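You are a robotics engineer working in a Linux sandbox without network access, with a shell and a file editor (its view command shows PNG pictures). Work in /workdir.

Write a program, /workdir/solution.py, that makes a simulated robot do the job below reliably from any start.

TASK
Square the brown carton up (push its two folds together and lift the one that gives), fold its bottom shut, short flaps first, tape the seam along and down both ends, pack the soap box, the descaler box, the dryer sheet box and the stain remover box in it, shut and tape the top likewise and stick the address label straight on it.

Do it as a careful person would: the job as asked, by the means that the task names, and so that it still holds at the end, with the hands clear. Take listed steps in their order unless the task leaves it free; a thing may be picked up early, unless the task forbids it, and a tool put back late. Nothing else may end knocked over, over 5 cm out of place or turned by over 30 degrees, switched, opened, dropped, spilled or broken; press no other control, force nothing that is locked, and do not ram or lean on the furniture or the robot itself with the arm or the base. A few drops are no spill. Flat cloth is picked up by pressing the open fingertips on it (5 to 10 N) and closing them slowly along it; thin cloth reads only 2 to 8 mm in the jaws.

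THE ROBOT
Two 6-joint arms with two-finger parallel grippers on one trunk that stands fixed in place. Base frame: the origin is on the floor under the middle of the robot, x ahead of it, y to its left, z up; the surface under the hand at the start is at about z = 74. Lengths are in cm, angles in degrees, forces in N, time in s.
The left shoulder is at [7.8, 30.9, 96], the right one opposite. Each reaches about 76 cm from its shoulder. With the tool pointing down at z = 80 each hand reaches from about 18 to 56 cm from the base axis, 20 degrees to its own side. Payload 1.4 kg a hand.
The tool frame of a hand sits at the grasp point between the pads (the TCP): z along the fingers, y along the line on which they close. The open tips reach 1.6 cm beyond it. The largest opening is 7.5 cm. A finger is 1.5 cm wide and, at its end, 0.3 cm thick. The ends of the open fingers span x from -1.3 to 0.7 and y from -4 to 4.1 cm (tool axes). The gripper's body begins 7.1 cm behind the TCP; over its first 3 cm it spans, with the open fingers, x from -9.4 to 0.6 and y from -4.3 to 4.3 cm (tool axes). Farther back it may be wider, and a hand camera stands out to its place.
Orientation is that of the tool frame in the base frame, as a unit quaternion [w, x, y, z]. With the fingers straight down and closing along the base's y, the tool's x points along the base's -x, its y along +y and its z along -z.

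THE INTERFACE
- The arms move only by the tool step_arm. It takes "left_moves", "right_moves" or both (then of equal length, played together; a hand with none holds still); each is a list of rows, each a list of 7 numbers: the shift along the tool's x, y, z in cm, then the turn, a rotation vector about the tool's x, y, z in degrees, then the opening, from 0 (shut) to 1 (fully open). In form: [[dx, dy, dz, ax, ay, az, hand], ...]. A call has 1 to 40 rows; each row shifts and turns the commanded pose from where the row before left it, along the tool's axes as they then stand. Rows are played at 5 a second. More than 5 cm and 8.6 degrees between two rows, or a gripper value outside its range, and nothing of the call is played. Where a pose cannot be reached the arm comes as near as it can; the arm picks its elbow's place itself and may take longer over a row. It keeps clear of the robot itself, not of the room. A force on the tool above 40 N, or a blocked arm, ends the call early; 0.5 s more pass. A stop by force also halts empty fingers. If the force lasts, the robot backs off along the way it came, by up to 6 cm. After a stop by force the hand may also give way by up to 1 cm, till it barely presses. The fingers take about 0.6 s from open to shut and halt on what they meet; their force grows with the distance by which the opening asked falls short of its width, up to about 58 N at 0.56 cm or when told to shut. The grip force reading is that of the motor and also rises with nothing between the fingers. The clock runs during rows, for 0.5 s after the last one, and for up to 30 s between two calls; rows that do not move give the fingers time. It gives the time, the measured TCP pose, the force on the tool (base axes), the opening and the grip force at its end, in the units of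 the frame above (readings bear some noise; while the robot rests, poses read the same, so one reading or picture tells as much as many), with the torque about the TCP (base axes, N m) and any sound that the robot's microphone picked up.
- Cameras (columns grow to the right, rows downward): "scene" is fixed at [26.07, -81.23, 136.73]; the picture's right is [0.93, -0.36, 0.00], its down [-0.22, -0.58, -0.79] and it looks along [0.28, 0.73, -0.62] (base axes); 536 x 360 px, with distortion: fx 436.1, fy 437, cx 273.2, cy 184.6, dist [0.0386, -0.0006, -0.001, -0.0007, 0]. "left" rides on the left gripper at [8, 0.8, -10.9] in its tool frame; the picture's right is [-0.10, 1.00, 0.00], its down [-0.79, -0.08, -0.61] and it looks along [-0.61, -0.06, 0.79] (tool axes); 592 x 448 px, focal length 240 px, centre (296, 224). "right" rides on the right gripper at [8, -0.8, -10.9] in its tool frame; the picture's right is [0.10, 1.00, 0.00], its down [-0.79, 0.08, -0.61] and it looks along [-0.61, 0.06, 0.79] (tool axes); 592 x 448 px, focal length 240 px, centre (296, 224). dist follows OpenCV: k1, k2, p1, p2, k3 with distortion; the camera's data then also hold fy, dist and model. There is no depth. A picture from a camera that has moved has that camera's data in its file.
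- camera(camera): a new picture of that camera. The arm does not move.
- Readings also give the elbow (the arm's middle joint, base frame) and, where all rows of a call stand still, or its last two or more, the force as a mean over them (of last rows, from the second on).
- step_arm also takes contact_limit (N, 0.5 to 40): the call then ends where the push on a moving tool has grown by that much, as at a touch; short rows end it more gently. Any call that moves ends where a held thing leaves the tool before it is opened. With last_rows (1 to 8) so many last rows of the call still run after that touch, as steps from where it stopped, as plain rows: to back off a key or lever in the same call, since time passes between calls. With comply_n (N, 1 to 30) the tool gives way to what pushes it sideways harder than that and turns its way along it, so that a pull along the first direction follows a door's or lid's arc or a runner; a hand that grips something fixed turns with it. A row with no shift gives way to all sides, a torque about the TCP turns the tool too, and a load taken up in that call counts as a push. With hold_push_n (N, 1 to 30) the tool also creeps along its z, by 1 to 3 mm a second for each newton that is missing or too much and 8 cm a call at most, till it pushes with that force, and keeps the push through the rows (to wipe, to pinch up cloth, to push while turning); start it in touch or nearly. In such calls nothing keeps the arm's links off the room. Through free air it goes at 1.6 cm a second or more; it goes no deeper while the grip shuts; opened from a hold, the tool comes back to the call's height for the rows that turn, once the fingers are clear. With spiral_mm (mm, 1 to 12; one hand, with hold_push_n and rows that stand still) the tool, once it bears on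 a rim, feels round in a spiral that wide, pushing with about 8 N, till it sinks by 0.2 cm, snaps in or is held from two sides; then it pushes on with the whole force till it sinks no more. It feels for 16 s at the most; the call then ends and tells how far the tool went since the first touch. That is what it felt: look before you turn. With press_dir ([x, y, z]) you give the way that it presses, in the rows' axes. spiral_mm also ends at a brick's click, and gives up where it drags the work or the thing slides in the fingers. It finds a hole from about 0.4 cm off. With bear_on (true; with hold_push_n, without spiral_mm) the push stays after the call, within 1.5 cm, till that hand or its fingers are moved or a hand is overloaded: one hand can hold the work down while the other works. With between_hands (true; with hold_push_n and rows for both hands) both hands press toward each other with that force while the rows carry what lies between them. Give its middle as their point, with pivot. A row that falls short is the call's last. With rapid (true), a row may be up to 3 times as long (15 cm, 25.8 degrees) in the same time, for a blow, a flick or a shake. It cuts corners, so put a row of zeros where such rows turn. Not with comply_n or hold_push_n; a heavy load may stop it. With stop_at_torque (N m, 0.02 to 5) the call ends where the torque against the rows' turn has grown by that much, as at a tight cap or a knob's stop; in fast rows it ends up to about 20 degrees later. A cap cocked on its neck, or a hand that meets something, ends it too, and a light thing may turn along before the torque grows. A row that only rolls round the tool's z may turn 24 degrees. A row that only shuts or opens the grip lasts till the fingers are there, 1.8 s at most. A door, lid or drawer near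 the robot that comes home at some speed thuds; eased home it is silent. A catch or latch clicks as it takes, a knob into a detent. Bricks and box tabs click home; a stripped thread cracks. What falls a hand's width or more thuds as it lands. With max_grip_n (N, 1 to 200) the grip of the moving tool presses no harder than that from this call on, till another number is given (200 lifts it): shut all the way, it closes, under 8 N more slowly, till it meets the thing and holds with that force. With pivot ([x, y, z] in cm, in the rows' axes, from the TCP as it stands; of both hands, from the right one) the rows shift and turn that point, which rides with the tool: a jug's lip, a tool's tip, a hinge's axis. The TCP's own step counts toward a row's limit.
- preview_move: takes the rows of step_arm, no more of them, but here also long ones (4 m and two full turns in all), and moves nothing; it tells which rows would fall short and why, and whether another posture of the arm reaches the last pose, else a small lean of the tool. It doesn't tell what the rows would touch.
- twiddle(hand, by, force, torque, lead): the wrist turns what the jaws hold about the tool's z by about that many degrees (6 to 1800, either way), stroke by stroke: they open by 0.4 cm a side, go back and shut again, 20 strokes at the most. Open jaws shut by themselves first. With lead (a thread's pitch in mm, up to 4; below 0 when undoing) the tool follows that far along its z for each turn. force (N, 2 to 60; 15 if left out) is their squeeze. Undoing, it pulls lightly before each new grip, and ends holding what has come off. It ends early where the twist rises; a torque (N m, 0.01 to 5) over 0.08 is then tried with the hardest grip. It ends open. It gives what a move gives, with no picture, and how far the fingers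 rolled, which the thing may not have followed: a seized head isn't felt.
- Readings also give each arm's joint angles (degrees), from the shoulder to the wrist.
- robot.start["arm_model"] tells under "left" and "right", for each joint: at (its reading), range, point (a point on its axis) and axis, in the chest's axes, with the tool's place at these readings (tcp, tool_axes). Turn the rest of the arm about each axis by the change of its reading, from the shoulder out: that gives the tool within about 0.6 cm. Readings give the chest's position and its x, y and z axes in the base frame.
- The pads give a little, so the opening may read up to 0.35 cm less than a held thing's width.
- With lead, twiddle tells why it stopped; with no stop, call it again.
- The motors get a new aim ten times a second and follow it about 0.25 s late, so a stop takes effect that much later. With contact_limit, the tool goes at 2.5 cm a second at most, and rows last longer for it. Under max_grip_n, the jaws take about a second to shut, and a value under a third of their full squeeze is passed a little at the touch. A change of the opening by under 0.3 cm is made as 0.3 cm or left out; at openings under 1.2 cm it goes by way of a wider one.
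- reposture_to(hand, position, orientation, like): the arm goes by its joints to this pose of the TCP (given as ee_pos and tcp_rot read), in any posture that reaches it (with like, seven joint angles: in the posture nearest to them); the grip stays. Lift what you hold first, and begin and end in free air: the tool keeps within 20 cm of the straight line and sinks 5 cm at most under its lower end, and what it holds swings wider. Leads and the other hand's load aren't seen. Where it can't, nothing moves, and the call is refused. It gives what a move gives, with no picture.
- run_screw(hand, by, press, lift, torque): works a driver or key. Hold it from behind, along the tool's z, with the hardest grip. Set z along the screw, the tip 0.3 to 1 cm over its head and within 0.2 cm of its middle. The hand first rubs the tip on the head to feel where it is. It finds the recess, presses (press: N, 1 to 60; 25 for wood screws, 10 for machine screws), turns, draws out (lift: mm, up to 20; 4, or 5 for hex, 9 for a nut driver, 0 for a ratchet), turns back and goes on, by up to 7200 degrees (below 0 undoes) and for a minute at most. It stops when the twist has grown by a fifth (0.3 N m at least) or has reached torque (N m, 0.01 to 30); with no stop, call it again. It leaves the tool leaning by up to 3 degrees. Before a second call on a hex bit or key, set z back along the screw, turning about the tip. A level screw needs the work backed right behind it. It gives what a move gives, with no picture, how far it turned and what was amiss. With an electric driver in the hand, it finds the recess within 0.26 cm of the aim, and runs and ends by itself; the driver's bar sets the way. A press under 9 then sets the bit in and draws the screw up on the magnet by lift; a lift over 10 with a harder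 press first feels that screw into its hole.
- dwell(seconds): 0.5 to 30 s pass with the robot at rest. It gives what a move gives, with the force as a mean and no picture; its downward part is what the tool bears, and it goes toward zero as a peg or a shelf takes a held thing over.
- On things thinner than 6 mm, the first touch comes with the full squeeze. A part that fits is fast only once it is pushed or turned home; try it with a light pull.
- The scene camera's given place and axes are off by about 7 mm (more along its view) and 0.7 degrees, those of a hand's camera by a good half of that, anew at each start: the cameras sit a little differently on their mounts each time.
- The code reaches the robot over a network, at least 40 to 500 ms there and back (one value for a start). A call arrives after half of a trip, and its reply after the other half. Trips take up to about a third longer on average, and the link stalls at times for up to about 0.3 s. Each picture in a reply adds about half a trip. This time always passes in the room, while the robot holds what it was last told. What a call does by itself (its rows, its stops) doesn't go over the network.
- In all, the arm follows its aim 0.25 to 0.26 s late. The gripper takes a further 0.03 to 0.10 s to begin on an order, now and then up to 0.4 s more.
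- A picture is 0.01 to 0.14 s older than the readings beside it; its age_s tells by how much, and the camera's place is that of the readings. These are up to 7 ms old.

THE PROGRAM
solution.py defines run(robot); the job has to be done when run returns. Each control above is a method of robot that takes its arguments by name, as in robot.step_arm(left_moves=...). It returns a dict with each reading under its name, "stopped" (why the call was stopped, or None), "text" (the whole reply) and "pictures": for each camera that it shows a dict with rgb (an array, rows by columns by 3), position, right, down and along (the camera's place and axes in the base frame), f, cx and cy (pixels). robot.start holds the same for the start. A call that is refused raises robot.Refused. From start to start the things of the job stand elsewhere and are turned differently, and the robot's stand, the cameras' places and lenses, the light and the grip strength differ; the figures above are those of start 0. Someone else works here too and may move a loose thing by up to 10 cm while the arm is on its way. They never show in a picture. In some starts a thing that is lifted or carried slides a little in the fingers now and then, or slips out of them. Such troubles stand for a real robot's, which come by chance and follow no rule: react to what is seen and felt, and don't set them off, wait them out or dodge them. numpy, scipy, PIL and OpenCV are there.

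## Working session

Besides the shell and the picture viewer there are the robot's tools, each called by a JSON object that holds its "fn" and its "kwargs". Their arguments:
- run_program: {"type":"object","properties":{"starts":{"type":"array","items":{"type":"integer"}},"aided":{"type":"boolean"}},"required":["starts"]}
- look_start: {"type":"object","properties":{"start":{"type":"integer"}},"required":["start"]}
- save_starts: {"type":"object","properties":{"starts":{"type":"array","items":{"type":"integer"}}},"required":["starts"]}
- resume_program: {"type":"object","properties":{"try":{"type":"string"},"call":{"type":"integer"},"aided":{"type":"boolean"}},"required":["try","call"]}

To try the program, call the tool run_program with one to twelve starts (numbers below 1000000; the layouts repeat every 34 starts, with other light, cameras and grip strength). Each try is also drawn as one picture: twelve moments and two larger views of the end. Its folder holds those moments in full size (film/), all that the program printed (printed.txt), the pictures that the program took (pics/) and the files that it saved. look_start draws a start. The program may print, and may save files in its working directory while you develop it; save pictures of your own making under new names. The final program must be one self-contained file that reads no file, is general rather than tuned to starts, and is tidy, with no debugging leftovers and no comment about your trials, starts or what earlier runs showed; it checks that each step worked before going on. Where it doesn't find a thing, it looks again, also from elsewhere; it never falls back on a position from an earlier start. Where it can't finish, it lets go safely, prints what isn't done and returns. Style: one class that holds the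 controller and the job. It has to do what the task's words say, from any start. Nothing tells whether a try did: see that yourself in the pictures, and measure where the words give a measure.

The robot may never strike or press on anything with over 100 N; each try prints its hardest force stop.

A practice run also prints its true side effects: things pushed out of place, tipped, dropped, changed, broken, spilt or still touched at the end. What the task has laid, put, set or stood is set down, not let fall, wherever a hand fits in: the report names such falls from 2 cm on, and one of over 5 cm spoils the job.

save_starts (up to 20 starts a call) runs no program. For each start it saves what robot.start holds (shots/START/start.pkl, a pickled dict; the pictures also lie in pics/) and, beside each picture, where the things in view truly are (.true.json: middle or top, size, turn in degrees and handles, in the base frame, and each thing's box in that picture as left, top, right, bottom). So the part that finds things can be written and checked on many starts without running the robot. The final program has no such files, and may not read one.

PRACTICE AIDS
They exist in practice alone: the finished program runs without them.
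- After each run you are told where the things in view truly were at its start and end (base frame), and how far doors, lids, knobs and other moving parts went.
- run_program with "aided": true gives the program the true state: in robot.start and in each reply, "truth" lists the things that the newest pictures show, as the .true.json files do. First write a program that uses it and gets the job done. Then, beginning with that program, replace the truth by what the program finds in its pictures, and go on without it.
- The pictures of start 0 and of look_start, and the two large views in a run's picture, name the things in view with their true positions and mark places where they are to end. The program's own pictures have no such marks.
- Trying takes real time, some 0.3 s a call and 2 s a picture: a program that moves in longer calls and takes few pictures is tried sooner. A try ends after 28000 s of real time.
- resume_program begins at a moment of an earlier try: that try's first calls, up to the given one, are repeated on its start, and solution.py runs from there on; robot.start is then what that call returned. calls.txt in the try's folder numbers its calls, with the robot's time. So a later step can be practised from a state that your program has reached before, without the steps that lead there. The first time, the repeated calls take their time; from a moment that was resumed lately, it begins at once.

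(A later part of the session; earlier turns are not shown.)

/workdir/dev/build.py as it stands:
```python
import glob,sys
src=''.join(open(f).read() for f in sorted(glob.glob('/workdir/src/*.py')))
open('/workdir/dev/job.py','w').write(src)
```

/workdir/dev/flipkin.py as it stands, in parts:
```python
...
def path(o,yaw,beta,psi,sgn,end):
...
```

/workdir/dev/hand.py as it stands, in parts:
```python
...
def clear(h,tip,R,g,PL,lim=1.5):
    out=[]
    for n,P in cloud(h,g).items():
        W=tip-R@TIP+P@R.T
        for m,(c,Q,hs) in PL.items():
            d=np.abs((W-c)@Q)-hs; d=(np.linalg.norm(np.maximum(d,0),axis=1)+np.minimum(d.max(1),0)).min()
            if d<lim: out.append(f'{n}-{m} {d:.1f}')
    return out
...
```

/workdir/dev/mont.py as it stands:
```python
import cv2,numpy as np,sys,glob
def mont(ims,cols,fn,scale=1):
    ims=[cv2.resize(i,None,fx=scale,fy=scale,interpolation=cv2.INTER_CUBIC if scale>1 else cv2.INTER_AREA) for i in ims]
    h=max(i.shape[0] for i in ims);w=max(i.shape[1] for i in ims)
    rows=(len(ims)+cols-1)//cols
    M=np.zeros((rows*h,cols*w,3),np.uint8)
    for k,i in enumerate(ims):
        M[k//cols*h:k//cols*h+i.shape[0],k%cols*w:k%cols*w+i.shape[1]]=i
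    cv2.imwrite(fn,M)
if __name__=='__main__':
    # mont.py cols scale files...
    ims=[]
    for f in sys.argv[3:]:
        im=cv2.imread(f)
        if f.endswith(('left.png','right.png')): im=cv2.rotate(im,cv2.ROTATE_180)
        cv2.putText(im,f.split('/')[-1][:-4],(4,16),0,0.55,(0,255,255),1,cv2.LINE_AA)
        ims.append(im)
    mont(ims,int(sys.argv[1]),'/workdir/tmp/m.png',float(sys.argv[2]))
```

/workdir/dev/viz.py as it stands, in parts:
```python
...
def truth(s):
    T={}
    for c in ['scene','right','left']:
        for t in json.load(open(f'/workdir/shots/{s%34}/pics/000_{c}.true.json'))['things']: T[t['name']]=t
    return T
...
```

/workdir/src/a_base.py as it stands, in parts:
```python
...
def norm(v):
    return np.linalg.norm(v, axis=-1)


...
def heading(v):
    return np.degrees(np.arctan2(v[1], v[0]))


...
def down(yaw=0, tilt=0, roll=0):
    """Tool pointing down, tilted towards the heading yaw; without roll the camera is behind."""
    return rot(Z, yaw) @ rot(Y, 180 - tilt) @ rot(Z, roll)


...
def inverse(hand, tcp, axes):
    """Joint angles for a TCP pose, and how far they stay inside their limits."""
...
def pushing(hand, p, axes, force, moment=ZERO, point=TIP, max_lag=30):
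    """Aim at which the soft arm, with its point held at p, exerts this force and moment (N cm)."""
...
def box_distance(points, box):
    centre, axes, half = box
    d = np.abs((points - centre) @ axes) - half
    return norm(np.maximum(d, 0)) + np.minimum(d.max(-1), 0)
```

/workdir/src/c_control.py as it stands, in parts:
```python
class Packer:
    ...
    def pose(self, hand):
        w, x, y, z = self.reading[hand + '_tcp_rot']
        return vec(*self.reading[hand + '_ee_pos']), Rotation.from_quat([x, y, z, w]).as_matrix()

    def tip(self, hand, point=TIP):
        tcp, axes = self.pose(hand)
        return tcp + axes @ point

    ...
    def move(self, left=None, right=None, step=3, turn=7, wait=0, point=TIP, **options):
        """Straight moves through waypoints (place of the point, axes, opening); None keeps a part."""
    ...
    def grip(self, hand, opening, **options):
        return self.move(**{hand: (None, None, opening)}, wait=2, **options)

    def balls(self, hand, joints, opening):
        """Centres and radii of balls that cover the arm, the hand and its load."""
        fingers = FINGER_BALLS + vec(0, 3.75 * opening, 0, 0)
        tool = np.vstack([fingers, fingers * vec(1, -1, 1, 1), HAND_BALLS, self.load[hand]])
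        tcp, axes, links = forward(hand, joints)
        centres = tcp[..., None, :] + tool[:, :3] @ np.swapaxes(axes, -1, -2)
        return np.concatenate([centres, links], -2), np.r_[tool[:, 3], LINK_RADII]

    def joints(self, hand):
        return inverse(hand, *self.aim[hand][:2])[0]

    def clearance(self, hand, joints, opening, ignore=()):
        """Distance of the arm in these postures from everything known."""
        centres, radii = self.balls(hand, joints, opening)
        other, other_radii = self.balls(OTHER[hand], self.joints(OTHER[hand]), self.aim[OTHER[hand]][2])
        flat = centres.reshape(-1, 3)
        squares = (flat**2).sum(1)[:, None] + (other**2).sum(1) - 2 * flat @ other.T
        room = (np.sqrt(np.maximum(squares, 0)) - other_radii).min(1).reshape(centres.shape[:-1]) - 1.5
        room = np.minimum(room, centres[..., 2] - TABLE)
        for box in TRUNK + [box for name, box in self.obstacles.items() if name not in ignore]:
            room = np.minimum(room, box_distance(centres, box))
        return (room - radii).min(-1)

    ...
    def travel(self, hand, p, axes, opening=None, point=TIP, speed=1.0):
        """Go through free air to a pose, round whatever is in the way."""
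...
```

```bash
cd /workdir; cat > src/b_things.py <<'E'

# The carton: u along its long side, v along its short side, w along the tube.
HALF_LONG, HALF_SHORT, HALF_HIGH, FLAP = 10.65, 7.6, 5.05, 7.4
SHORT_HINGE, LID = 4.7, 0.6  # short flaps' hinges above the middle; shut flaps' top above those hinges
OPEN, SHUT = (0, 0, 0, 0), (90, 90, 90, 90)  # flap angles: left, right, far, near
FOLD_YAW, TAPE_YAW = 90, 128

BOXES = {'soap box': vec(8.2, 5.0, 3.2), 'descaler box': vec(8.0, 4.8, 4.2),
         'dryer sheet box': vec(8.5, 5.2, 3.6), 'stain remover box': vec(7.5, 4.0, 3.6)}

# The tape gun, from a point on its handle: x towards the head, z up while it lies.
ROLLER, ROLL, GUN_MIDDLE, GUN_MASS_CENTRE = vec(23.5, -3.3, 0), vec(13.2, 2.55, 0), vec(9.4, 1.75, 0), vec(12, 1, 0)
GUN_WEIGHT, GUN_HEIGHT = 4.5, 2.9
GUN_BALLS = vec((-5, 0, 0, 2), (-1, 0, 0, 2), (6, 0, 0, 2), (*ROLL, 5.8), (19, -1, 0, 3), (*ROLLER, 2.7))
GUN_GRIP = (vec(5.5, 0, -2), down(0, 20, 180))
GUN_TURNING_GRIP = (vec(4, 0, -2), down(0, 35))

LABEL = vec(7.6, 11.4, 0.1)
LABEL_HEIGHT = 7.5


def working_gun(yaw, lean):
    """Axes of the gun standing on its roller, its handle leaning towards the heading yaw."""
    return rot(Z, yaw) @ rot(Y, lean) @ np.column_stack([-Z, -X, Y])

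E
cat > src/e_job.py <<'E'

    # ------------------------------------------------------------------ the carton's state

    def set_carton(self, centre=None, axes=None, skew=None, upper=None, lower=None):
        """Note the carton's pose, its skew from square and the flap angles at its two ends."""
        for name, value in (('centre', centre), ('axes', axes), ('skew', skew), ('upper', upper), ('lower', lower)):
            if value is not None:
                setattr(self, name, value)
        high, low = (HALF_HIGH + 0.3 + FLAP * max(0, cos(min(flaps))) for flaps in (self.upper, self.lower))
        half = vec(HALF_LONG + 0.2 + HALF_SHORT * abs(sin(self.skew)), HALF_SHORT * cos(self.skew) + 0.3, (high + low) / 2)
        self.obstacles['carton'] = (self.centre + self.axes[:, 2] * (high - low) / 2, self.axes, half)

    def at(self, u, v, w):
        """A point of the carton, measured from the middle between the upper short flaps' hinges."""
        return self.centre + self.axes @ vec(u, v, w + SHORT_HINGE)

    def choose(self, hand, options, ignore=(), room=1.5):
        """The cheapest of the options (cost, [(tip, axes, opening), ...], note) that is in reach and clear."""
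        best, best_cost = None, np.inf
        for cost, poses, note in options:
            if cost >= best_cost:
                continue
            for p, axes, opening in poses:
                q, margin = inverse(hand, p - axes @ TIP, axes)
                if margin < 2:
                    cost = np.inf
                    break
                gap = self.clearance(hand, q, opening, ignore)
                cost += 0.1 * max(0, 15 - margin) + 3 * max(0, room - gap)**2
            if cost < best_cost:
                best, best_cost = note, cost
        return best, best_cost

    # ------------------------------------------------------------------ squaring up

    def square_up(self):
        for spread in (1.45, 1.0, 1.9, 0.6, 1.45, 2.3):
            if self.open_tube(spread):
                return
            self.find_flat_carton()
        raise RuntimeError('the folds did not give')

    def open_tube(self, spread):
        """Push the folds together, lift the right one and bend the creases past square."""
        frame = rot(Z, heading(self.axes[:, 0]) - 90)
        left_fold = vec(*self.centre[:2], TABLE) + 18 * frame[:, 1]

        def place(x, y, z):
            return left_fold + frame @ vec(x, y, z)

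        options = []
        for x in (0, -1.5, 1.5, -3, 3):
            for tilt in (35, 28, 42):
                for ahead in (0, 10, -10):
                    axes = frame @ rot(X, -tilt) @ down(0, ahead)
                    cost = 0.1 * abs(x) + 0.04 * abs(tilt - 35) + 0.05 * abs(ahead)
                    options.append((cost, [(place(x, y, 0.3), axes, 0) for y in (0, 1.5)], (x, axes)))
        choice, _ = self.choose(LEFT, options, ignore=('carton', 'table'))
        if choice is None:
            raise RuntimeError('the left fold is out of reach')
        x, left_axes = choice
        right_axes = frame @ rot(X, 25) @ down()
        corner = TIP + (spread / 2 + 0.3) * Y
        seam = (spread + 0.6) * sin(25)

        def left(y, force=ZERO):
            return pushing(LEFT, place(x, y, 0.2), left_axes, frame @ force - 3 * Z)

        def right(y, z, force):
            return pushing(RIGHT, place(x / 2, y, z), right_axes, frame @ force, point=corner)

        def both(lefts, rights, **options):
            rights = [(p + r @ (TIP - corner), r) for p, r in rights]
            return self.move(left=lefts, right=rights, **options)

        self.travel(LEFT, place(x, 1.5, 6), left_axes, 0)
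        self.travel(RIGHT, place(x / 2, -37.7, 6), right_axes, spread / 7.5, corner)
        both([(place(x, 1.5, 1.2), left_axes), left(1.5)], [right(-37.7, seam + 1, ZERO), right(-37.7, seam, -3 * Z)], step=1)
        both([left(0.2, -3 * Y)], [right(-36, seam, 3 * Y - 2 * Z)], step=0.5, wait=2)
        contact = frame.T @ (self.tip(RIGHT, corner) - left_fold)
        start = frame.T @ (self.tip(LEFT) - left_fold)
        span = norm(contact - start)
        if not 35 < span < 37.6:
            self.leave_folds()
            return False

        def arc(angle, force, radius=15):
            p = contact + vec(0, 15 - radius * cos(angle), radius * sin(angle) - 15 * sin(2))
            return p[1], p[2], force * (start - p) * vec(0, 1, 1) / norm(start - p)

        steps = [(2, 12), (2, 27), (6, 27), (12, 27), (20, 22), (32, 15)]
        for part in (steps[:2], steps[2:4], steps[4:]):
            both([left(start[1], -(force - 2) * Y) for _, force in part], [right(*arc(*s)) for s in part], step=1, wait=2)
        if norm(self.tip(RIGHT, corner) - self.tip(LEFT)) > span - 0.6:
            both([left(start[1], -5 * Y)], [right(*arc(2, 5))], step=1)
            self.leave_folds()
            return False
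        steps = [(45, 8), (60, 4), (75, 2), (90, 1), (105, 1), (118, 1)]
        both([left(start[1], -force * Y) for _, force in steps], [right(*arc(a, f, 14.5)) for a, f in steps], step=1.2, wait=1)
        self.move(left=[(place(x, 5, 6), left_axes), (place(x, 15, 15), left_axes)])
        both(None, [right(*arc(a, 0, 14)[:2], -3 * Z) for a in (126, 134, 140)], step=1, wait=10)
        both(None, [right(*arc(a, 0, 14.8)) for a in range(130, 59, -10)], step=1.5)
        self.set_carton(place(0, -11.5, HALF_SHORT + 0.15), skew=10)
        self.see_carton()
        return True

    def leave_folds(self):
        outward = self.axes[:, 0]
        self.move(left=[(self.tip(LEFT) + outward, None), (self.tip(LEFT) + outward + 8 * Z, None)],
                  right=[(self.tip(RIGHT) - outward, None), (self.tip(RIGHT) - outward + 8 * Z, None)], step=1.5)

    def bring_to_work_spot(self):
        """Slide the lying tube, held low between the fingertips, to the free part of the table."""
        yaw, centre = heading(self.axes[:, 0]), vec(*self.centre[:2], TABLE)
        centre = centre + self.axes[:, 0] * HALF_SHORT * sin(self.skew)
        goal = vec(self.spot[0] + 1, self.spot[1], TABLE)

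        def holds(t, out, force):
            frame = rot(Z, yaw + (FOLD_YAW - yaw) * t)
            middle = centre + (goal - centre) * t + 1.5 * Z
            tools = {LEFT: (1, frame @ rot(Y, 38) @ down(-90)), RIGHT: (-1, frame @ rot(Y, -48) @ down(-90))}
            return {hand: (*pushing(hand, middle + frame @ X * side * (HALF_LONG + 0.3 + out) + Z * out, axes,
                                    -frame @ X * side * force), 0) for hand, (side, axes) in tools.items()}

        def go(*states, **options):
            way = [holds(*state) for state in states]
            self.move(**{hand: [w[hand] for w in way] for hand in OTHER}, **options)

        for hand, (p, axes, _) in holds(0, 5, 0).items():
            self.travel(hand, p, axes, 0)
        go((0, 1.5, 0), (0, 0, 0), (0, 0, 5), step=1, wait=1)
        go(*[(t, 0, 5) for t in (0.25, 0.5, 0.75, 1)], step=1.5, turn=4, wait=1)
        go((1, 0, 0), (1, 1.5, 0), (1, 6, 0), step=1.5)
        axes = rot(Z, FOLD_YAW) @ rot(X, -90)
        self.set_carton(goal - axes[:, 0] * HALF_SHORT * sin(self.skew) + Z * (self.centre[2] - TABLE), axes)
        self.see_carton()

    def stand_up(self):
        """Lift the lying tube by its upper bottom flap and stand it on its other end."""
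        frame = rot(Z, heading(self.axes[:, 0]) - 90)
        reach = HALF_HIGH + FLAP
        pivot = vec(*self.centre[:2], TABLE) + frame @ vec(reach, -5 - HALF_SHORT * sin(self.skew), 0)
        edge = vec(-2 * reach, 0, 2 * HALF_SHORT * cos(self.skew) - 0.2)

        def tool(pitch):
            return frame @ rot(Y, pitch - 90) @ down(90, 33)

        def scoop(pitch):
            opening = 1 - pitch / 50
            return (pivot + frame @ (rot(Y, pitch) @ edge + rot(Y, 45) @ vec(3.7, 0, 3.75 * opening)), tool(45), opening)

        first = scoop(0)[0] - 1.2 * Z
        self.travel(LEFT, self.at(24, -8, 0), down(-70, 50), 1)
        self.travel(RIGHT, first - 8 * tool(45)[:, 2] + Z, tool(45), 1)
        self.move(right=[(first - 6 * tool(45)[:, 2], None), (first, None)], step=1.5)
        self.move(right=[scoop(pitch) for pitch in range(5, 46, 5)], step=2, wait=1)
        self.grip(RIGHT, 0)
        if not 0.15 < self.gap(RIGHT) < 0.6:
            raise RuntimeError('the flap was missed')
        held = scoop(45)[0]
        end = vec(self.spot[0] + HALF_SHORT, self.spot[1] - 5, TABLE + 2 * reach - 3.7)
        self.move(right=[(held + vec(-3, 0, 2), tool(53)), (end + vec(-2, 0, 3.5), tool(75)),
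                         (end + 1.5 * Z, down(FOLD_YAW, 33))], step=1.5, turn=4, wait=1)
        self.move(right=(end, None), step=1, wait=1)
        self.set_carton(vec(*self.spot, TABLE + reach) + Y * HALF_SHORT * sin(self.skew), rot(Z, FOLD_YAW))
        self.see_carton()

    # ------------------------------------------------------------------ folding

    def fold(self, hand, hinge, inward, tool, end, hold, force=2.5, ease=9.5):
        """Push a flap over with the fingertips, following it round, while the other hand holds the carton.

        tool(angle) gives the hand's axes and its place along the hinge, hold(angle) the other hand's
        place, axes and moment. Easing off now and then lets a flap that rubs square the tube.
        """
        other, along, radius, pad = OTHER[hand], np.cross(Z, inward), 5.9, 0.5
        angle = eased = stalls = radial_fix = side_fix = 0
        hold_fix = ZERO

        def ray(a):
            return inward * sin(a) + Z * cos(a)

        def aim(a, push):
            p = hinge + ray(a) * radius - ray(a + 90) * pad + along * side
            goal, r = pushing(hand, p, axes, push, max_lag=9)
            return p, (goal + ray(a) * radial_fix + along * side_fix, r, 0)

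        while angle < end - 4:
            target = min(end, angle + (10 if angle < 30 else 18))
            axes, side = tool(target)
            push = force * ray((angle + target) / 2 + 90)
            p, goal = aim(target, push)
            held, held_axes, moment = hold(target)
            reaction = -push * vec(1, 1, 0)
            p_other, r_other = pushing(other, held, held_axes, reaction - 2 * Z, np.cross(p - held, reaction) + moment)
            ways = {hand: goal, other: (p_other + hold_fix, r_other, 0)}
            if not self.move(**ways, step=1.2, turn=5, wait=1):
                force -= 3
            drift = (self.tip(other) - held) * vec(1, 1, 0)
            hold_fix = hold_fix - 0.6 * drift
            d = self.tip(hand) - hinge - drift
            found_radius = np.sqrt(max(1, (d @ inward)**2 + d[2]**2 - pad**2))
            found = heading((d[2], d @ inward)) + heading((found_radius, pad))
            force = np.clip(force + 2 * np.radians(target - found) * radius, 0, 12)
            radial_fix = np.clip(radial_fix + 0.6 * (radius - found_radius), -1.5, 1.5)
            side_fix += 0.5 * (side - d @ along)
            stalls = stalls + 1 if found < angle + 3 else 0
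            angle = max(found, 0)
            if stalls >= 6:
                return False
            if force > ease and angle > max(30, eased + 8):
                eased, force = angle, force - 2
                self.move(**{**ways, hand: aim(angle, 2 * inward)[1]}, step=2, wait=2)
        return True

    def far_flap_grip(self, angle, u=6.5):
        """Where the left hand pinches the far flap, near its left end."""
        flap = self.axes @ rot(X, -angle)
        return self.at(0, -7.5, 0.35) + flap @ vec(u, -0.15, 4), flap @ down(180, 69)

    def fold_flaps(self):
        """Fold the short flaps, then crease the long ones over them. The right hand holds the far flap."""
        if self.skew:
            self.set_carton(self.centre + self.axes @ vec(-sin(self.skew), 1 - cos(self.skew), 0) * HALF_SHORT)
        g, at = self.axes, self.at
        u, v = g[:, 0], g[:, 1]
        held = (self.aim[RIGHT][0] + self.aim[RIGHT][1] @ TIP, self.aim[RIGHT][1], ZERO)

        def left_tool(a):
            return g @ down(200, np.interp(a, (25, 70), (52, 33))), np.interp(a, (58, 90), (5.5, 3.2))

        self.travel(LEFT, at(18, -4, 7), left_tool(0)[0], 0)
        self.move(left=pushing(LEFT, at(11.3 + 2 * sin(self.skew), -5.5, 5.9), left_tool(0)[0], -u), step=1.2, wait=1)
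        if not self.fold(LEFT, at(HALF_LONG, 0, 0), -u, left_tool, 125, lambda a: held):
            raise RuntimeError('the left flap stuck')
        self.move(left=[(at(7, 1, 3), left_tool(0)[0]), (at(15, 0, 7), None)], right=held[:2])
        self.set_carton(skew=0, upper=(69, 0, 0, 0))

        self.move(left=[(*self.far_flap_grip(0, 15), 0.6), self.far_flap_grip(0)], wait=1)
        self.move(left=(None, None, 0), right=(None, None, 0.5), wait=3)
        if not 0.15 < self.gap(LEFT) < 0.6:
            raise RuntimeError('the far flap was missed')

        def right_tool(a):
            return (g @ down(np.interp(a, (40, 80), (-30, -8)), np.interp(a, (25, 70), (50, 36))),
                    np.interp(a, (40, 90), (-3, 0.6)))

        self.move(right=[(held[0] + 2 * Z - u, g @ down(-15, 30)), (held[0] + 5 * Z - 3 * u, g @ down(-35, 35)),
                         (at(-14, -4, 8.5), g @ down(-35, 50), 0), (at(-11.8, -3, 5.9), None)])
        if not self.fold(RIGHT, at(-HALF_LONG, 0, 0), u, right_tool, 112, lambda a: (*self.far_flap_grip(0), ZERO)):
            raise RuntimeError('the right flap stuck')

        def roll(angle, moment):
            return pushing(LEFT, *self.far_flap_grip(angle), -4 * Z, -u * moment)

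        def press(along, height, force=0):
            return pushing(RIGHT, at(along, 0.6, height), g @ down(-8, 36), -force * Z)

        def near_tool(a):
            return g @ down(-75, np.interp(a, (30, 80), (50, 35))), 0

        def giving_way(a):
            angle = np.interp(a, (35, 65), (64, 42))
            return (*self.far_flap_grip(angle), -u * (angle - 35))

        # The far flap, tipped a little, keeps the right flap down while the left one is pressed.
        self.move(left=roll(15, 30), step=1, turn=4, wait=1)
        self.move(right=[press(-5.5, 3.5), press(5, 3.5), press(5, -0.5, 6)], step=2, wait=1)
        self.move(left=roll(47, 45), step=1, turn=4, wait=1)
        self.move(right=[press(5, 3), (at(0, 2, 9), g @ down(-30, 40))], step=2)
        self.move(left=roll(64, 42), right=[(at(-2, 10, 10), near_tool(0)[0]), (at(-3, 9, 6.5), None)], turn=4)
        if not self.fold(RIGHT, at(-3, 7.5, 0.35), -v, near_tool, 88, giving_way, force=4, ease=20):
            raise RuntimeError('the near flap stuck')
        self.move(left=self.far_flap_grip(36), right=[(at(-3, 2, 2), near_tool(90)[0]), (at(-3, 5, 6), None), (at(-3, 8, 9), None)])
        self.set_carton(upper=(86, 86, 36, 44))

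    def turn_for_taping(self):
        """Turn the carton by its far flap, so that each hand has its own side of the seam."""
        self.travel(RIGHT, vec(self.spot[0] - 6, self.spot[1] - 20, 99), down(20, 35), 1)
        start, yaw = self.centre, heading(self.axes[:, 0])
        goal = vec(self.spot[0] + 1, self.spot[1], start[2])
        way = []
        for t in (0.25, 0.5, 0.75, 1):
            self.set_carton(start + (goal - start) * t, rot(Z, yaw + (TAPE_YAW - yaw) * t))
            way.append(self.far_flap_grip(36))
        self.move(left=way, step=1.5, turn=4, wait=2)
        self.grip(LEFT, 0.4)
        self.move(left=[self.far_flap_grip(36, 14), (self.at(18, -6, 8), None)])
        self.see_carton()

    # ------------------------------------------------------------------ taping

    def set_gun(self, origin, yaw):
        self.gun = (vec(*origin[:2], TABLE + GUN_HEIGHT), yaw)
        self.obstacles['gun'] = (self.gun[0] + rot(Z, yaw) @ GUN_MIDDLE, rot(Z, yaw), vec(15.5, 6.5, GUN_HEIGHT))

    def gun_grasp(self, grip):
        frame = rot(Z, self.gun[1])
        return self.gun[0] + frame @ grip[0], frame @ grip[1]

    def grasp_gun(self, grip):
        p, axes = self.gun_grasp(grip)
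        self.travel(RIGHT, p - 10 * axes[:, 2], axes, 1)
        self.see_gun()
        p, axes = self.gun_grasp(grip)
        self.move(right=[(p - 6 * axes[:, 2], axes), (p, None)], step=1.5, wait=1)
        self.grip(RIGHT, 0)
        if not 1.7 < self.gap(RIGHT) < 2.7:
            raise RuntimeError('the tape gun was missed')

    def release_gun(self):
        self.grip(RIGHT, 1)
        self.move(right=(self.tip(RIGHT) - 10 * self.aim[RIGHT][1][:, 2], None))

    def turn_gun(self, origin, yaw):
        """Slide the gun, lying on the table, to this pose."""
        self.grasp_gun(GUN_TURNING_GRIP)
        start, start_yaw = self.gun
        middles = [o + rot(Z, a) @ GUN_MIDDLE for o, a in (self.gun, (origin, yaw))]
        way = []
        for t in (0, 1 / 3, 2 / 3, 1):
            a = start_yaw + (yaw - start_yaw) * t
            self.set_gun(middles[0] + (middles[1] - middles[0]) * t - rot(Z, a) @ GUN_MIDDLE, a)
            p, axes = self.gun_grasp(GUN_TURNING_GRIP)
            way.append(pushing(RIGHT, p + 0.2 * Z, axes, 3 * Z, rot(Z, a) @ (-20 * Y)))
        self.move(right=way + [self.gun_grasp(GUN_TURNING_GRIP)], step=1, turn=4, wait=1)
        self.release_gun()

    def gun_aim(self, roller, gun_axes, force=ZERO, borne=1):
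        """Aim for the roller of the held gun; the hand bears this share of its weight."""
        axes = gun_axes @ self.held_gun.T
        weight = Z * GUN_WEIGHT * borne
        return pushing(RIGHT, roller, axes, force + weight, np.cross(gun_axes @ (GUN_MASS_CENTRE - ROLLER), weight), self.roller)

    def take_gun(self):
        origin, yaw = self.gun
        for turn in range(0, 70, 3):
            frame = rot(Z, yaw + turn)
            place = origin + (rot(Z, yaw) - frame) @ GUN_MIDDLE
            axes = frame @ GUN_GRIP[1]
            if inverse(RIGHT, place + frame @ GUN_GRIP[0] - axes @ TIP, axes)[1] > (12 if turn else 5):
                break
        if turn:
            self.turn_gun(place, yaw + turn)
        self.grasp_gun(GUN_GRIP)
        self.held_gun = GUN_GRIP[1].T
        self.roller = self.held_gun @ (ROLLER - GUN_GRIP[0]) + TIP
        frame = rot(Z, self.gun[1])
        lying = self.gun[0] + frame @ ROLLER
        self.move(right=[self.gun_aim(lying + Z * z, frame) for z in (2, 12)], point=self.roller, step=2)
        del self.obstacles['gun']
        self.load[RIGHT] = np.column_stack([(GUN_BALLS[:, :3] - ROLLER) @ self.held_gun.T + self.roller, GUN_BALLS[:, 3]])

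    def put_gun_down(self):
        frame = rot(Z, self.gun[1])
        lying = self.gun[0] + frame @ ROLLER
        self.travel(RIGHT, *self.gun_aim(lying + 12 * Z, frame), point=self.roller, speed=0.7)
        self.move(right=self.gun_aim(lying + 2 * Z, frame), point=self.roller, step=2)
        self.move(right=[self.gun_aim(lying + 0.5 * Z, frame), self.gun_aim(lying, frame, borne=0)], point=self.roller, step=0.5, wait=2)
        self.load[RIGHT] = np.zeros((0, 4))
        self.set_gun(*self.gun)
        self.release_gun()

    def tape_seam(self):
        """Roll tape up the right end, along the seam and down the left end."""
        self.take_gun()
        wall = HALF_LONG + 1.45

        def roller(u, w, lean, along=0, onto=0):
            return self.gun_aim(self.at(u, 0, LID + w), working_gun(heading(self.axes[:, 0]), lean),
                                self.axes[:, 0] * along - Z * onto)

        def run(*way):
            self.move(right=[roller(*w) for w in way], point=self.roller, step=0.7, wait=1)

        self.travel(RIGHT, *roller(-wall - 5, -4, 10), point=self.roller, speed=0.7)
        across = self.axes @ down(180, 55)
        self.travel(LEFT, self.at(8, 0, 10), across, 1)
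        self.move(left=[(self.at(6, 0, 6.6), None), (self.at(6, 0, 3.6), None),
                        (*pushing(LEFT, self.at(6, 0, 0.9), across, -14 * Z), 0.45)], step=1, wait=2)
        self.set_carton(upper=SHUT)
        self.see_carton()
        run((-wall - 0.3, -4, 10), (-wall, -4, 10, 3), (-wall, -4, 10, 3), (-wall, -4, 10, 3))
        run((-wall, -2, 20, 3), (-wall, 0, 25, 2), (-wall, 2.2, 30))
        run((-9.5, 2.2, 30), (-9.5, 1.3, 30, 0, 4), (-5, 1.3, 30, 1, 6))
        beside = self.axes @ down(132, 60, -60)
        self.move(left=[(self.at(6, 0, 2.1), across), (self.at(8, -2, 4.6), None, 0),
                        (self.at(8, -8, 4.6), beside), (self.at(7, -6, 2.6), None)], step=2)
        self.move(left=pushing(LEFT, self.at(7, -6, 0.8), beside, -10 * Z), step=1, wait=1)
        run((2, 1.3, 42, 1, 6), (9, 1.3, 48, 1, 6))
        run((11, 1.3, 48, 0, 4), (wall, 0.6, 48, -2, 2))
        run((wall, -1, 48, -3), (wall, -3, 48, -3))
        run((wall, -5, 48, -3))
        run((wall + 2, -5, 48), (wall + 9, -4, 42))
        run((wall + 7, 2, 40), (wall - 2, 5, 35))
        self.move(left=[(self.at(7, -6, 2.6), beside), (self.at(12, -10, 6), None)])
        self.put_gun_down()
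E
cat > dev/harness.py <<'E'
"""Development harness: logging, checkpoints, truth in place of vision, mock robot."""
import sys,os,pickle,glob,time,traceback,inspect
sys.path.insert(0,'/workdir/dev')
import job
from job import *
np.set_printoptions(precision=1,suppress=True,linewidth=220)
SKIP=('robot','reading','T','random')
def carton_truth(T,lastn=None):
    M={'':(0,-7.6,0),'back wall':(0,7.6,0),'left wall':(10.65,0,0),'right wall':(-10.65,0,0)}
    for e,k in(('bottom',-1),('top',1)):
        M.update({f'front {e} flap':(0,-7.5,5.05*k),f'back {e} flap':(0,7.5,5.05*k),f'left {e} flap':(10.6,0,4.7*k),f'right {e} flap':(-10.6,0,4.7*k)})
    ns=[t['n'] for n,t in T.items() if n.startswith('brown carton') and 'inside' not in n]
    ok=[k for k in ns if ns.count(k)>=4]
    if not ok: return None
    nn=max(ok); a,b=[],[]
    for k,m in M.items():
        t=T.get(('brown carton '+k).strip())
        if t and t['n']>=nn: a.append(m); b.append(t['pivot'] if 'flap' in k else t['centre'])
    a,b=np.array(a),np.array(b); sh0=0
    for k,f in(('left wall',1),('right wall',1),('back wall',-1)):
        t=T.get('brown carton '+k)
        if t and t['n']>=nn: sh0=np.radians(t['now']-90)*f
    def model(sh): q=a.copy(); q[:,0]+=a[:,1]*np.sin(sh); q[:,1]*=np.cos(sh); return q
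    q=model(sh0); R0=Rotation.align_vectors(b-b.mean(0),q-q.mean(0))[0]
    res=lambda x:np.r_[(x[3:6]+Rotation.from_rotvec(x[:3]).apply(model(x[6]))-b).ravel(),(x[6]-sh0)*(30 if sh0 else .05)]
    x=least_squares(res,np.r_[R0.as_rotvec(),b.mean(0),sh0]).x; R=Rotation.from_rotvec(x[:3]).as_matrix()
    fl={''.join(w[0] if w!='bottom' else 'B' for w in n.split()[2:-1]):t['now'] for n,t in sorted(T.items()) if t['n']>=nn and n.endswith('flap')}
    return x[3:6],R,-np.degrees(x[6]),fl,nn
class Proxy:
    def __init__(s,robot,n=0):
        s.r=robot; s.n=n; s.start=robot.start; s.T={}; s.Refused=robot.Refused; s.note(robot.start); s.mock=getattr(robot,'mock',False); s.t0=time.time()
    def note(s,r):
        for t in r.get('truth',[]): s.T[t['name']]=dict(t,n=s.n)
    def carton(s):
        c=carton_truth(s.T)
        if c is None or c[4]!=s.n: return ''
        p,R,sk,fl,_=c
        return f' C{p} y{heading(R[:,0]):.0f} uz{np.degrees(np.arcsin(R[2,0])):.0f} w{heading((np.cross(R[:,0],Z)@R[:,2],R[2,2])):.0f} sk{sk:.0f} '+' '.join(f'{k}{v:.0f}' for k,v in fl.items() if abs(v)>2.5 and not 86.5<v<92)
    def where(s):
        return '/'.join(f'{f.function}:{f.lineno}' for f in inspect.stack(0)[2:] if f.filename.endswith('job.py') and f.function not in('play','move','run','<lambda>','work'))[:60]
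    def camera(s,camera):
        r=s.r.camera(camera=camera); s.n+=1; s.note(r)
        if not s.mock:
            with open('shots.pkl','ab') as o: pickle.dump(dict(n=s.n,camera=camera,where=s.where(),T=s.T,state=s.p.state(),reading={k:v for k,v in s.p.reading.items() if k not in('pictures','truth')},pic=r['pictures'][camera]),o)
        return r
    def step_arm(s,**kw):
        p=s.p; warn=''
        for h in OTHER:
            if h+'_moves' in kw:
                m=inverse(h,*p.aim[h][:2])
                if m[1]<3: warn+=f' !!{h} margin {m[1]:.0f} {m[0]}'
                if s.mock:
                    c=p.clearance(h,m[0],p.aim[h][2],ignore=list(p.obstacles)+['table'])
                    if c<0.5: warn+=f' !!{h} self {c:.1f}'
        r=s.r.step_arm(**kw); s.n+=1; s.note(r); old=p.reading; p.reading=r
        o=f'#{s.n} {s.where()}'
        for h in OTHER:
            if h+'_moves' in kw: o+=f' {h[0].upper()}{p.tip(h)} e{norm(p.pose(h)[0]-p.aim[h][0]):.1f} F{norm(p.force(h)):.0f} g{p.gap(h):.2f}'
        extra={k:v for k,v in r.items() if not k.startswith(('left_','right_','chest')) and k not in('t','text','truth','pictures','arm_model','stops so far') and 'joints allow' not in k and v}
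        if not s.mock:
            print(o+s.carton()+warn,str(extra)[:200] if extra else '')
            with open('log.pkl','ab') as f: pickle.dump((s.n,dict(p.aim),{k:v for k,v in r.items() if k!='pictures'}),f)
        elif warn: print(o+warn)
        return r
class Mock:
    mock=True
    class Refused(Exception): pass
    def __init__(s,n):
        from viz import truth
        s.start=pickle.load(open(f'/workdir/shots/{n%34}/start.pkl','rb')); s.start['truth']=list(truth(n).values()); s.rows=0
    def step_arm(s,**k):
        r={a:b for a,b in s.start.items() if a not in('truth','pictures')}; r['stopped']=None
        for h in OTHER:
            p,R,g=s.p.aim[h]; q=Rotation.from_matrix(R).as_quat(); r[h+'_ee_pos']=list(p); r[h+'_tcp_rot']=[q[3],*q[:3]]
            for row in k.get(h+'_moves',[]):
                assert norm(row[:3])<=5 and norm(row[3:6])<=8.6,row
        s.rows+=max(len(k.get(h+'_moves',[])) for h in OTHER)
        return r
    def camera(s,camera): return {'pictures':s.start['pictures']}
class Dev(Packer):
    """truth in place of vision"""
    def __init__(s,robot,load=None):
        px=Proxy(robot); px.p=s; robot.p=s if px.mock else None
        Packer.__init__(s,px)
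        if load:
            d=pickle.load(open(load,'rb')); px.n=d.pop('n'); T=d.pop('T'); px.T={**T,**{k:dict(v,n=px.n) for k,v in px.T.items()}} if not px.mock else T
            r=d.pop('reading'); s.__dict__.update(d)
            if px.mock or 'left_ee_pos' not in s.reading: s.reading=r
    def state(s): return {k:v for k,v in s.__dict__.items() if k not in SKIP}
    def save(s,name):
        if s.robot.mock: return
        pickle.dump(dict(s.state(),n=s.robot.n,T=s.robot.T,reading={k:v for k,v in s.reading.items() if k!='pictures'}),open(f'{name}.pkl','wb')); print('CKPT',name,'call',s.robot.n)
    def shoot(s,*cams):
        for c in cams: s.robot.camera(camera=c)
    def see_carton(s,*a,**k):
        if s.robot.mock: return
        if s.pictures: s.shoot('scene')
        p,R,sk,fl,n=carton_truth(s.robot.T)
        if n<s.robot.n-1: print('   stale truth',n)
        for flip in (np.diag([1,1,1]),np.diag([1,-1,-1]),np.diag([-1,-1,1]),np.diag([-1,1,-1])):
            if np.trace(s.axes.T@R@flip)>2: break
        R=R@flip; yaw=heading(R[:,0]); sk=sk*(-flip[0,0]*flip[1,1])
        print('   saw carton off',p-s.centre,'yaw %.1f skew %.1f->%.1f'%(yaw-heading(s.axes[:,0]),s.skew,sk))
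        s.set_carton(p,rot(Z,yaw-heading(s.axes[:,0]))@s.axes,sk)
    pictures=False
    def see_gun(s,*a,**k):
        if s.robot.mock: return
        s.shoot('right'); t=s.robot.T.get('red tape gun')
        if t and t['n']==s.robot.n:
            print('   saw gun off',vec(*t['handles'][0])-s.gun[0],t['yaw']-s.gun[1]); s.set_gun(t['handles'][0],t['yaw'])
    def gap(s,h):
        if not s.robot.mock: return Packer.gap(s,h)
        f=inspect.stack(0)[1].function
        return 2.2 if 'gun' in f else 0.3
    def fold(s,hand,hinge,inward,tool,end,hold,**k):
        return Packer.fold(s,hand,hinge,inward,tool,end,hold,**k)
def stages(p,names):
    for n in names:
        p.save(n); print('==',n)
        try: getattr(p,n)()
        except RuntimeError as e:
            print('FAILED',n,e); return False
    p.save('end'); return True
E
python - <<'E'
import re
s=open('/workdir/src/c_control.py').read()
s=s.replace("        room = np.minimum(room, centres[..., 2] - TABLE)\n","        if 'table' not in ignore:\n            room = np.minimum(room, centres[..., 2] - TABLE)\n")
open('/workdir/src/c_control.py','w').write(s)
E
cat > solution.py <<'E'
import sys; sys.path.insert(0,'/workdir/dev')
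from harness import *
def run(robot):
    p=Dev(robot); d=pickle.load(open('/workdir/runs/045_start3/k106.pkl','rb'))
    p.aim=d['aim']; p.robot.n=106; p.spot=(41,-20); p.pictures=True
    if p.robot.mock: p.reading=d['r']
    p.set_carton(vec(40.6,-16.5,86.6),rot(Z,89),0,(86,86,36,44),OPEN)
    t=d['T']['red tape gun']; p.set_gun(t['handles'][0],t['yaw'])
    p.obstacles['board']=(vec(78.8,-9,87),np.eye(3),vec(9.6,21,13))
    stages(p,['turn_for_taping','tape_seam'])
    p.travel(LEFT,p.at(26,0,0),p.axes@down(180,50),1); p.shoot('left','scene')
E
cat > dev/mock.py <<'E'
import sys,importlib.util,time,os; sys.path.insert(0,'/workdir/dev'); os.chdir('/workdir/tmp')
from harness import Mock
sp=importlib.util.spec_from_file_location('sol','/workdir/solution.py'); m=importlib.util.module_from_spec(sp); sp.loader.exec_module(m)
for a in sys.argv[1:]:
    t=time.time(); r=Mock(int(a)); print('START',a); m.run(r); print('calls',r.p.robot.n,'rows',r.rows,'cpu %.0f'%(time.time()-t))
E
python dev/build.py; python dev/mock.py 3
```

```text
START 3
== turn_for_taping
== tape_seam
#130 tape_seam:674 R[ 30.7  -1.9 107.4] e0.0 F1 g0.30 !!right self -1.2
#131 tape_seam:675 R[ 29.8  -1.6 108. ] e0.0 F1 g0.30 !!right self -2.2
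#132 tape_seam:676 R[ 30.2  -2.3 105. ] e0.0 F1 g0.30 !!right self -2.2
#133 tape_seam:677 R[ 30.2  -2.3 102.9] e0.0 F1 g0.30 !!right self -2.1
#134 tape_seam:678 R[ 25.1   5.2 105.4] e0.0 F1 g0.30 !!right self -5.3
calls 145 rows 496 cpu 2
```

```bash
cd /workdir; python - <<'E'
s=open('/workdir/dev/harness.py').read()
s=s.replace("""if c<0.5: warn+=f' !!{h} self {c:.1f}'""","""if c<0:
                        a,ra=p.balls(h,m[0],p.aim[h][2]); b,rb=p.balls(OTHER[h],p.joints(OTHER[h]),p.aim[OTHER[h]][2])
                        D=norm(a[:,None]-b[None])-ra[:,None]-rb; i,j=np.unravel_index(D.argmin(),D.shape)
                        warn+=f' !!{h} arms {D.min():.1f} ball {i}/{len(a)} {a[i]} vs {j}/{len(b)} trunk {min((box_distance(a,t)-ra).min() for t in TRUNK):.1f}'""")
open('/workdir/dev/harness.py','w').write(s)
E
python dev/mock.py 3
```

```text
START 3
== turn_for_taping
== tape_seam
#130 tape_seam:674 R[ 30.7  -1.9 107.4] e0.0 F1 g0.30 !!right arms 4.5 ball 20/29 [ 35.8 -10.8  92.1] vs 5/23 trunk -1.2
#131 tape_seam:675 R[ 29.8  -1.6 108. ] e0.0 F1 g0.30 !!right arms 6.3 ball 20/29 [ 35.2 -12.3  94. ] vs 5/23 trunk -2.2
#132 tape_seam:676 R[ 30.2  -2.3 105. ] e0.0 F1 g0.30 !!right arms 6.1 ball 20/29 [ 35.6 -13.7  91.6] vs 4/23 trunk -2.2
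#133 tape_seam:677 R[ 30.2  -2.3 102.9] e0.0 F1 g0.30 !!right arms 5.2 ball 20/29 [ 35.6 -13.7  89.5] vs 3/23 trunk -2.1
#134 tape_seam:678 R[ 25.1   5.2 105.4] e0.0 F1 g0.30 !!right arms 4.0 ball 15/29 [ 19.    9.4 113.2] vs 20/23 trunk -5.3
calls 145 rows 496 cpu 2
```

```bash
cd /workdir; sed -i 's/^TRUNK = .*/TRUNK = [(vec(0, 0, 88.3), np.eye(3), vec(15.3, 40, 1.2))]/' src/a_base.py; python dev/build.py; python dev/mock.py 3; cat > dev/out.sh <<'E'
#!/bin/bash
# print the log of the newest run (or of the given ones)
cd /workdir/runs; d=${1:-$(ls -d */ | tail -1)}; grep -v '^truly' $d/printed.txt | cut -c1-${2:-230}
E
chmod +x dev/out.sh
```

```text
START 3
== turn_for_taping
== tape_seam
calls 145 rows 497 cpu 2
```

{"fn": "resume_program", "kwargs": {"try": "045_start3", "call": 106, "aided": true}}

```text
start 3: the program ran to its end; ended at 333 s after 39 calls; force stops 0; side effects: none; picture: runs/053_start3/film.png
truly, at the start (base frame, cm): brown carton middle [42.4, -1.5, 74.2], turned -90.0 degrees; soap box middle [29.6, 16.2, 75.6], turned 169.0 degrees; brown carton inside top [37.9, -1.5, 81.8], turned -90.0 degrees; descaler box middle [44.7, 35.2, 76.1], turned 68.0 degrees; dryer sheet box middle [46.5, 22.9, 75.8], turned 116.0 degrees; stain remover box middle [57.9, 13.4, 75.8], turned -13.0 degrees; address label middle [56.9, 25.5, 81.5], turned -90.0 degrees; brown carton back bottom flap middle [33.5, -16.5, 75.1], turned to 0.0 degrees (shut 90.0, open 0.0); brown carton front bottom flap middle [33.5, -1.5, 74.2], turned to 0.0 degrees (shut 90.0, open 0.0); brown carton left bottom flap middle [33.9, 1.5, 74.8], turned to 0.0 degrees (shut 90.0, open 0.0); brown carton right bottom flap middle [33.9, -19.5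, 74.4], turned to -0.0 degrees (shut 90.0, open 0.0); brown carton back wall middle [42.4, -16.5, 75.1], turned to 178.0 degrees (shut 90.0, open 0.0); brown carton left wall middle [42.4, 1.5, 74.8], turned to 2.0 degrees (shut 90.0, open 0.0); brown carton right wall middle [42.4, -19.5, 74.4], turned to 2.0 degrees (shut 90.0, open 0.0); brown carton back top flap middle [51.3, -16.5, 75.1], turned to 0.0 degrees (shut 90.0, open 0.0); brown carton front top flap middle [51.3, -1.5, 74.2], turned to 0.0 degrees (shut 90.0, open 0.0)
truly, at the end (base frame, cm): brown carton middle [24.9, -10.8, 84.8], turned -9.0 degrees; stain remover box middle [58.2, 14.2, 75.8], turned -23.0 degrees; address label middle [56.9, 25.5, 81.5], turned -90.0 degrees; brown carton front top flap middle [26.3, -2.0, 84.8], turned to 0.4 degrees (shut 90.0, open 0.0); brown carton left top flap middle [33.8, -3.5, 95.5], turned to 0.7 degrees (shut 90.0, open 0.0); red tape gun middle [44.1, -39.4, 76.9], turned 35.0 degrees; brown carton left wall middle [32.5, -11.9, 95.5], turned to 89.9 degrees (shut 90.0, open 0.0); brown carton back top flap middle [41.4, -4.3, 84.9], turned to 1.4 degrees (shut 90.0, open 0.0); brown carton right top flap middle [33.8, -3.5, 74.2], turned to 1.0 degrees (shut 90.0, open 0.0); brown carton back bottom flap middle [36.4, -20.5, 84.9], turned to 42.4 degrees (shut 90.0, open 0.0); brown carton back wall middle [40.1, -13.1, 84.9], turned to 90.1 degrees (shut 90.0, open 0.0); brown carton front bottom flap middle [26.0, -19.1, 84.9], turned to 37.7 degrees (shut 90.0, open 0.0); brown carton right wall middle [32.6, -11.9, 74.2], turned to 89.9 degrees (shut 90.0, open 0.0); brown carton right bottom flap middle [31.8, -16.8, 78.0], turned to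 86.2 degrees (shut 90.0, open 0.0); label feeder middle [59.5, 25.5, 77.7], turned -90.0 degrees
truly, parts that move: brown carton back bottom flap turns from 90 (shut) to 0 (open) degrees: 0 at the start, -0.5 to 69.2 on the way, 42.4 at the end; brown carton front bottom flap turns from 90 (shut) to 0 (open) degrees: 0 at the start, -2.6 to 90.3 on the way, 37.7 at the end; brown carton left bottom flap turns from 90 (shut) to 0 (open) degrees: 0 at the start, 0 to 111.1 on the way, 86.2 at the end; brown carton right bottom flap turns from 90 (shut) to 0 (open) degrees: -0 at the start, -0 to 122 on the way, 86.2 at the end; brown carton back wall turns from 90 (shut) to 0 (open) degrees: 178 at the start, 87.4 to 178 on the way, 90.1 at the end; brown carton left wall turns from 90 (shut) to 0 (open) degrees: 2 at the start, 2 to 92.6 on the way, 89.9 at the end; brown carton right wall turns from 90 (shut) to 0 (open) degrees: 2 at the start, 2 to 92.6 on the way, 89.9 at the end; brown carton back top flap turns from 90 (shut) to 0 (open) degrees: 0 at the start, -0.3 to 6 on the way, 1.4 at the end
== turn_for_taping
== tape_seam
```

```bash
cd /workdir; dev/out.sh; python dev/mont.py 3 1 runs/053_start3/pics/*scene.png
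```

```text
== turn_for_taping
== tape_seam
```

View /workdir/runs/053_start3/film.png

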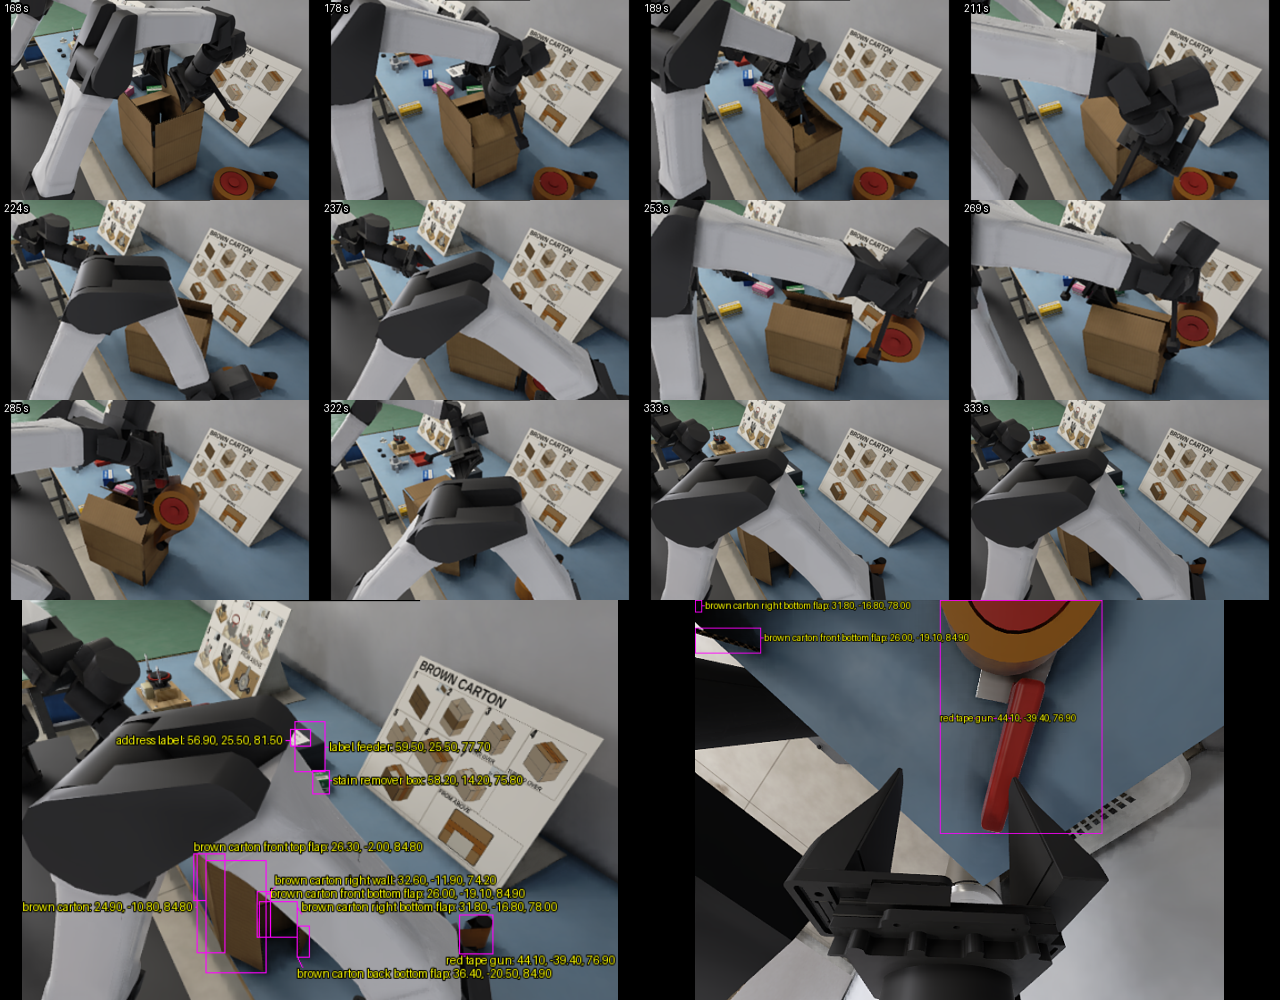

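```bash
cd /workdir; python - <<'E'
s=open('/workdir/dev/harness.py').read()
s=s.replace("s.mock=getattr(robot,'mock',False)","s.mock=type(robot).__name__=='Mock'")
s=s.replace("px.p=s; robot.p=s if px.mock else None","px.p=s\n        if px.mock: robot.p=s")
open('/workdir/dev/harness.py','w').write(s)
E
python dev/mock.py 3
```

```text
START 3
== turn_for_taping
== tape_seam
calls 145 rows 497 cpu 2
```

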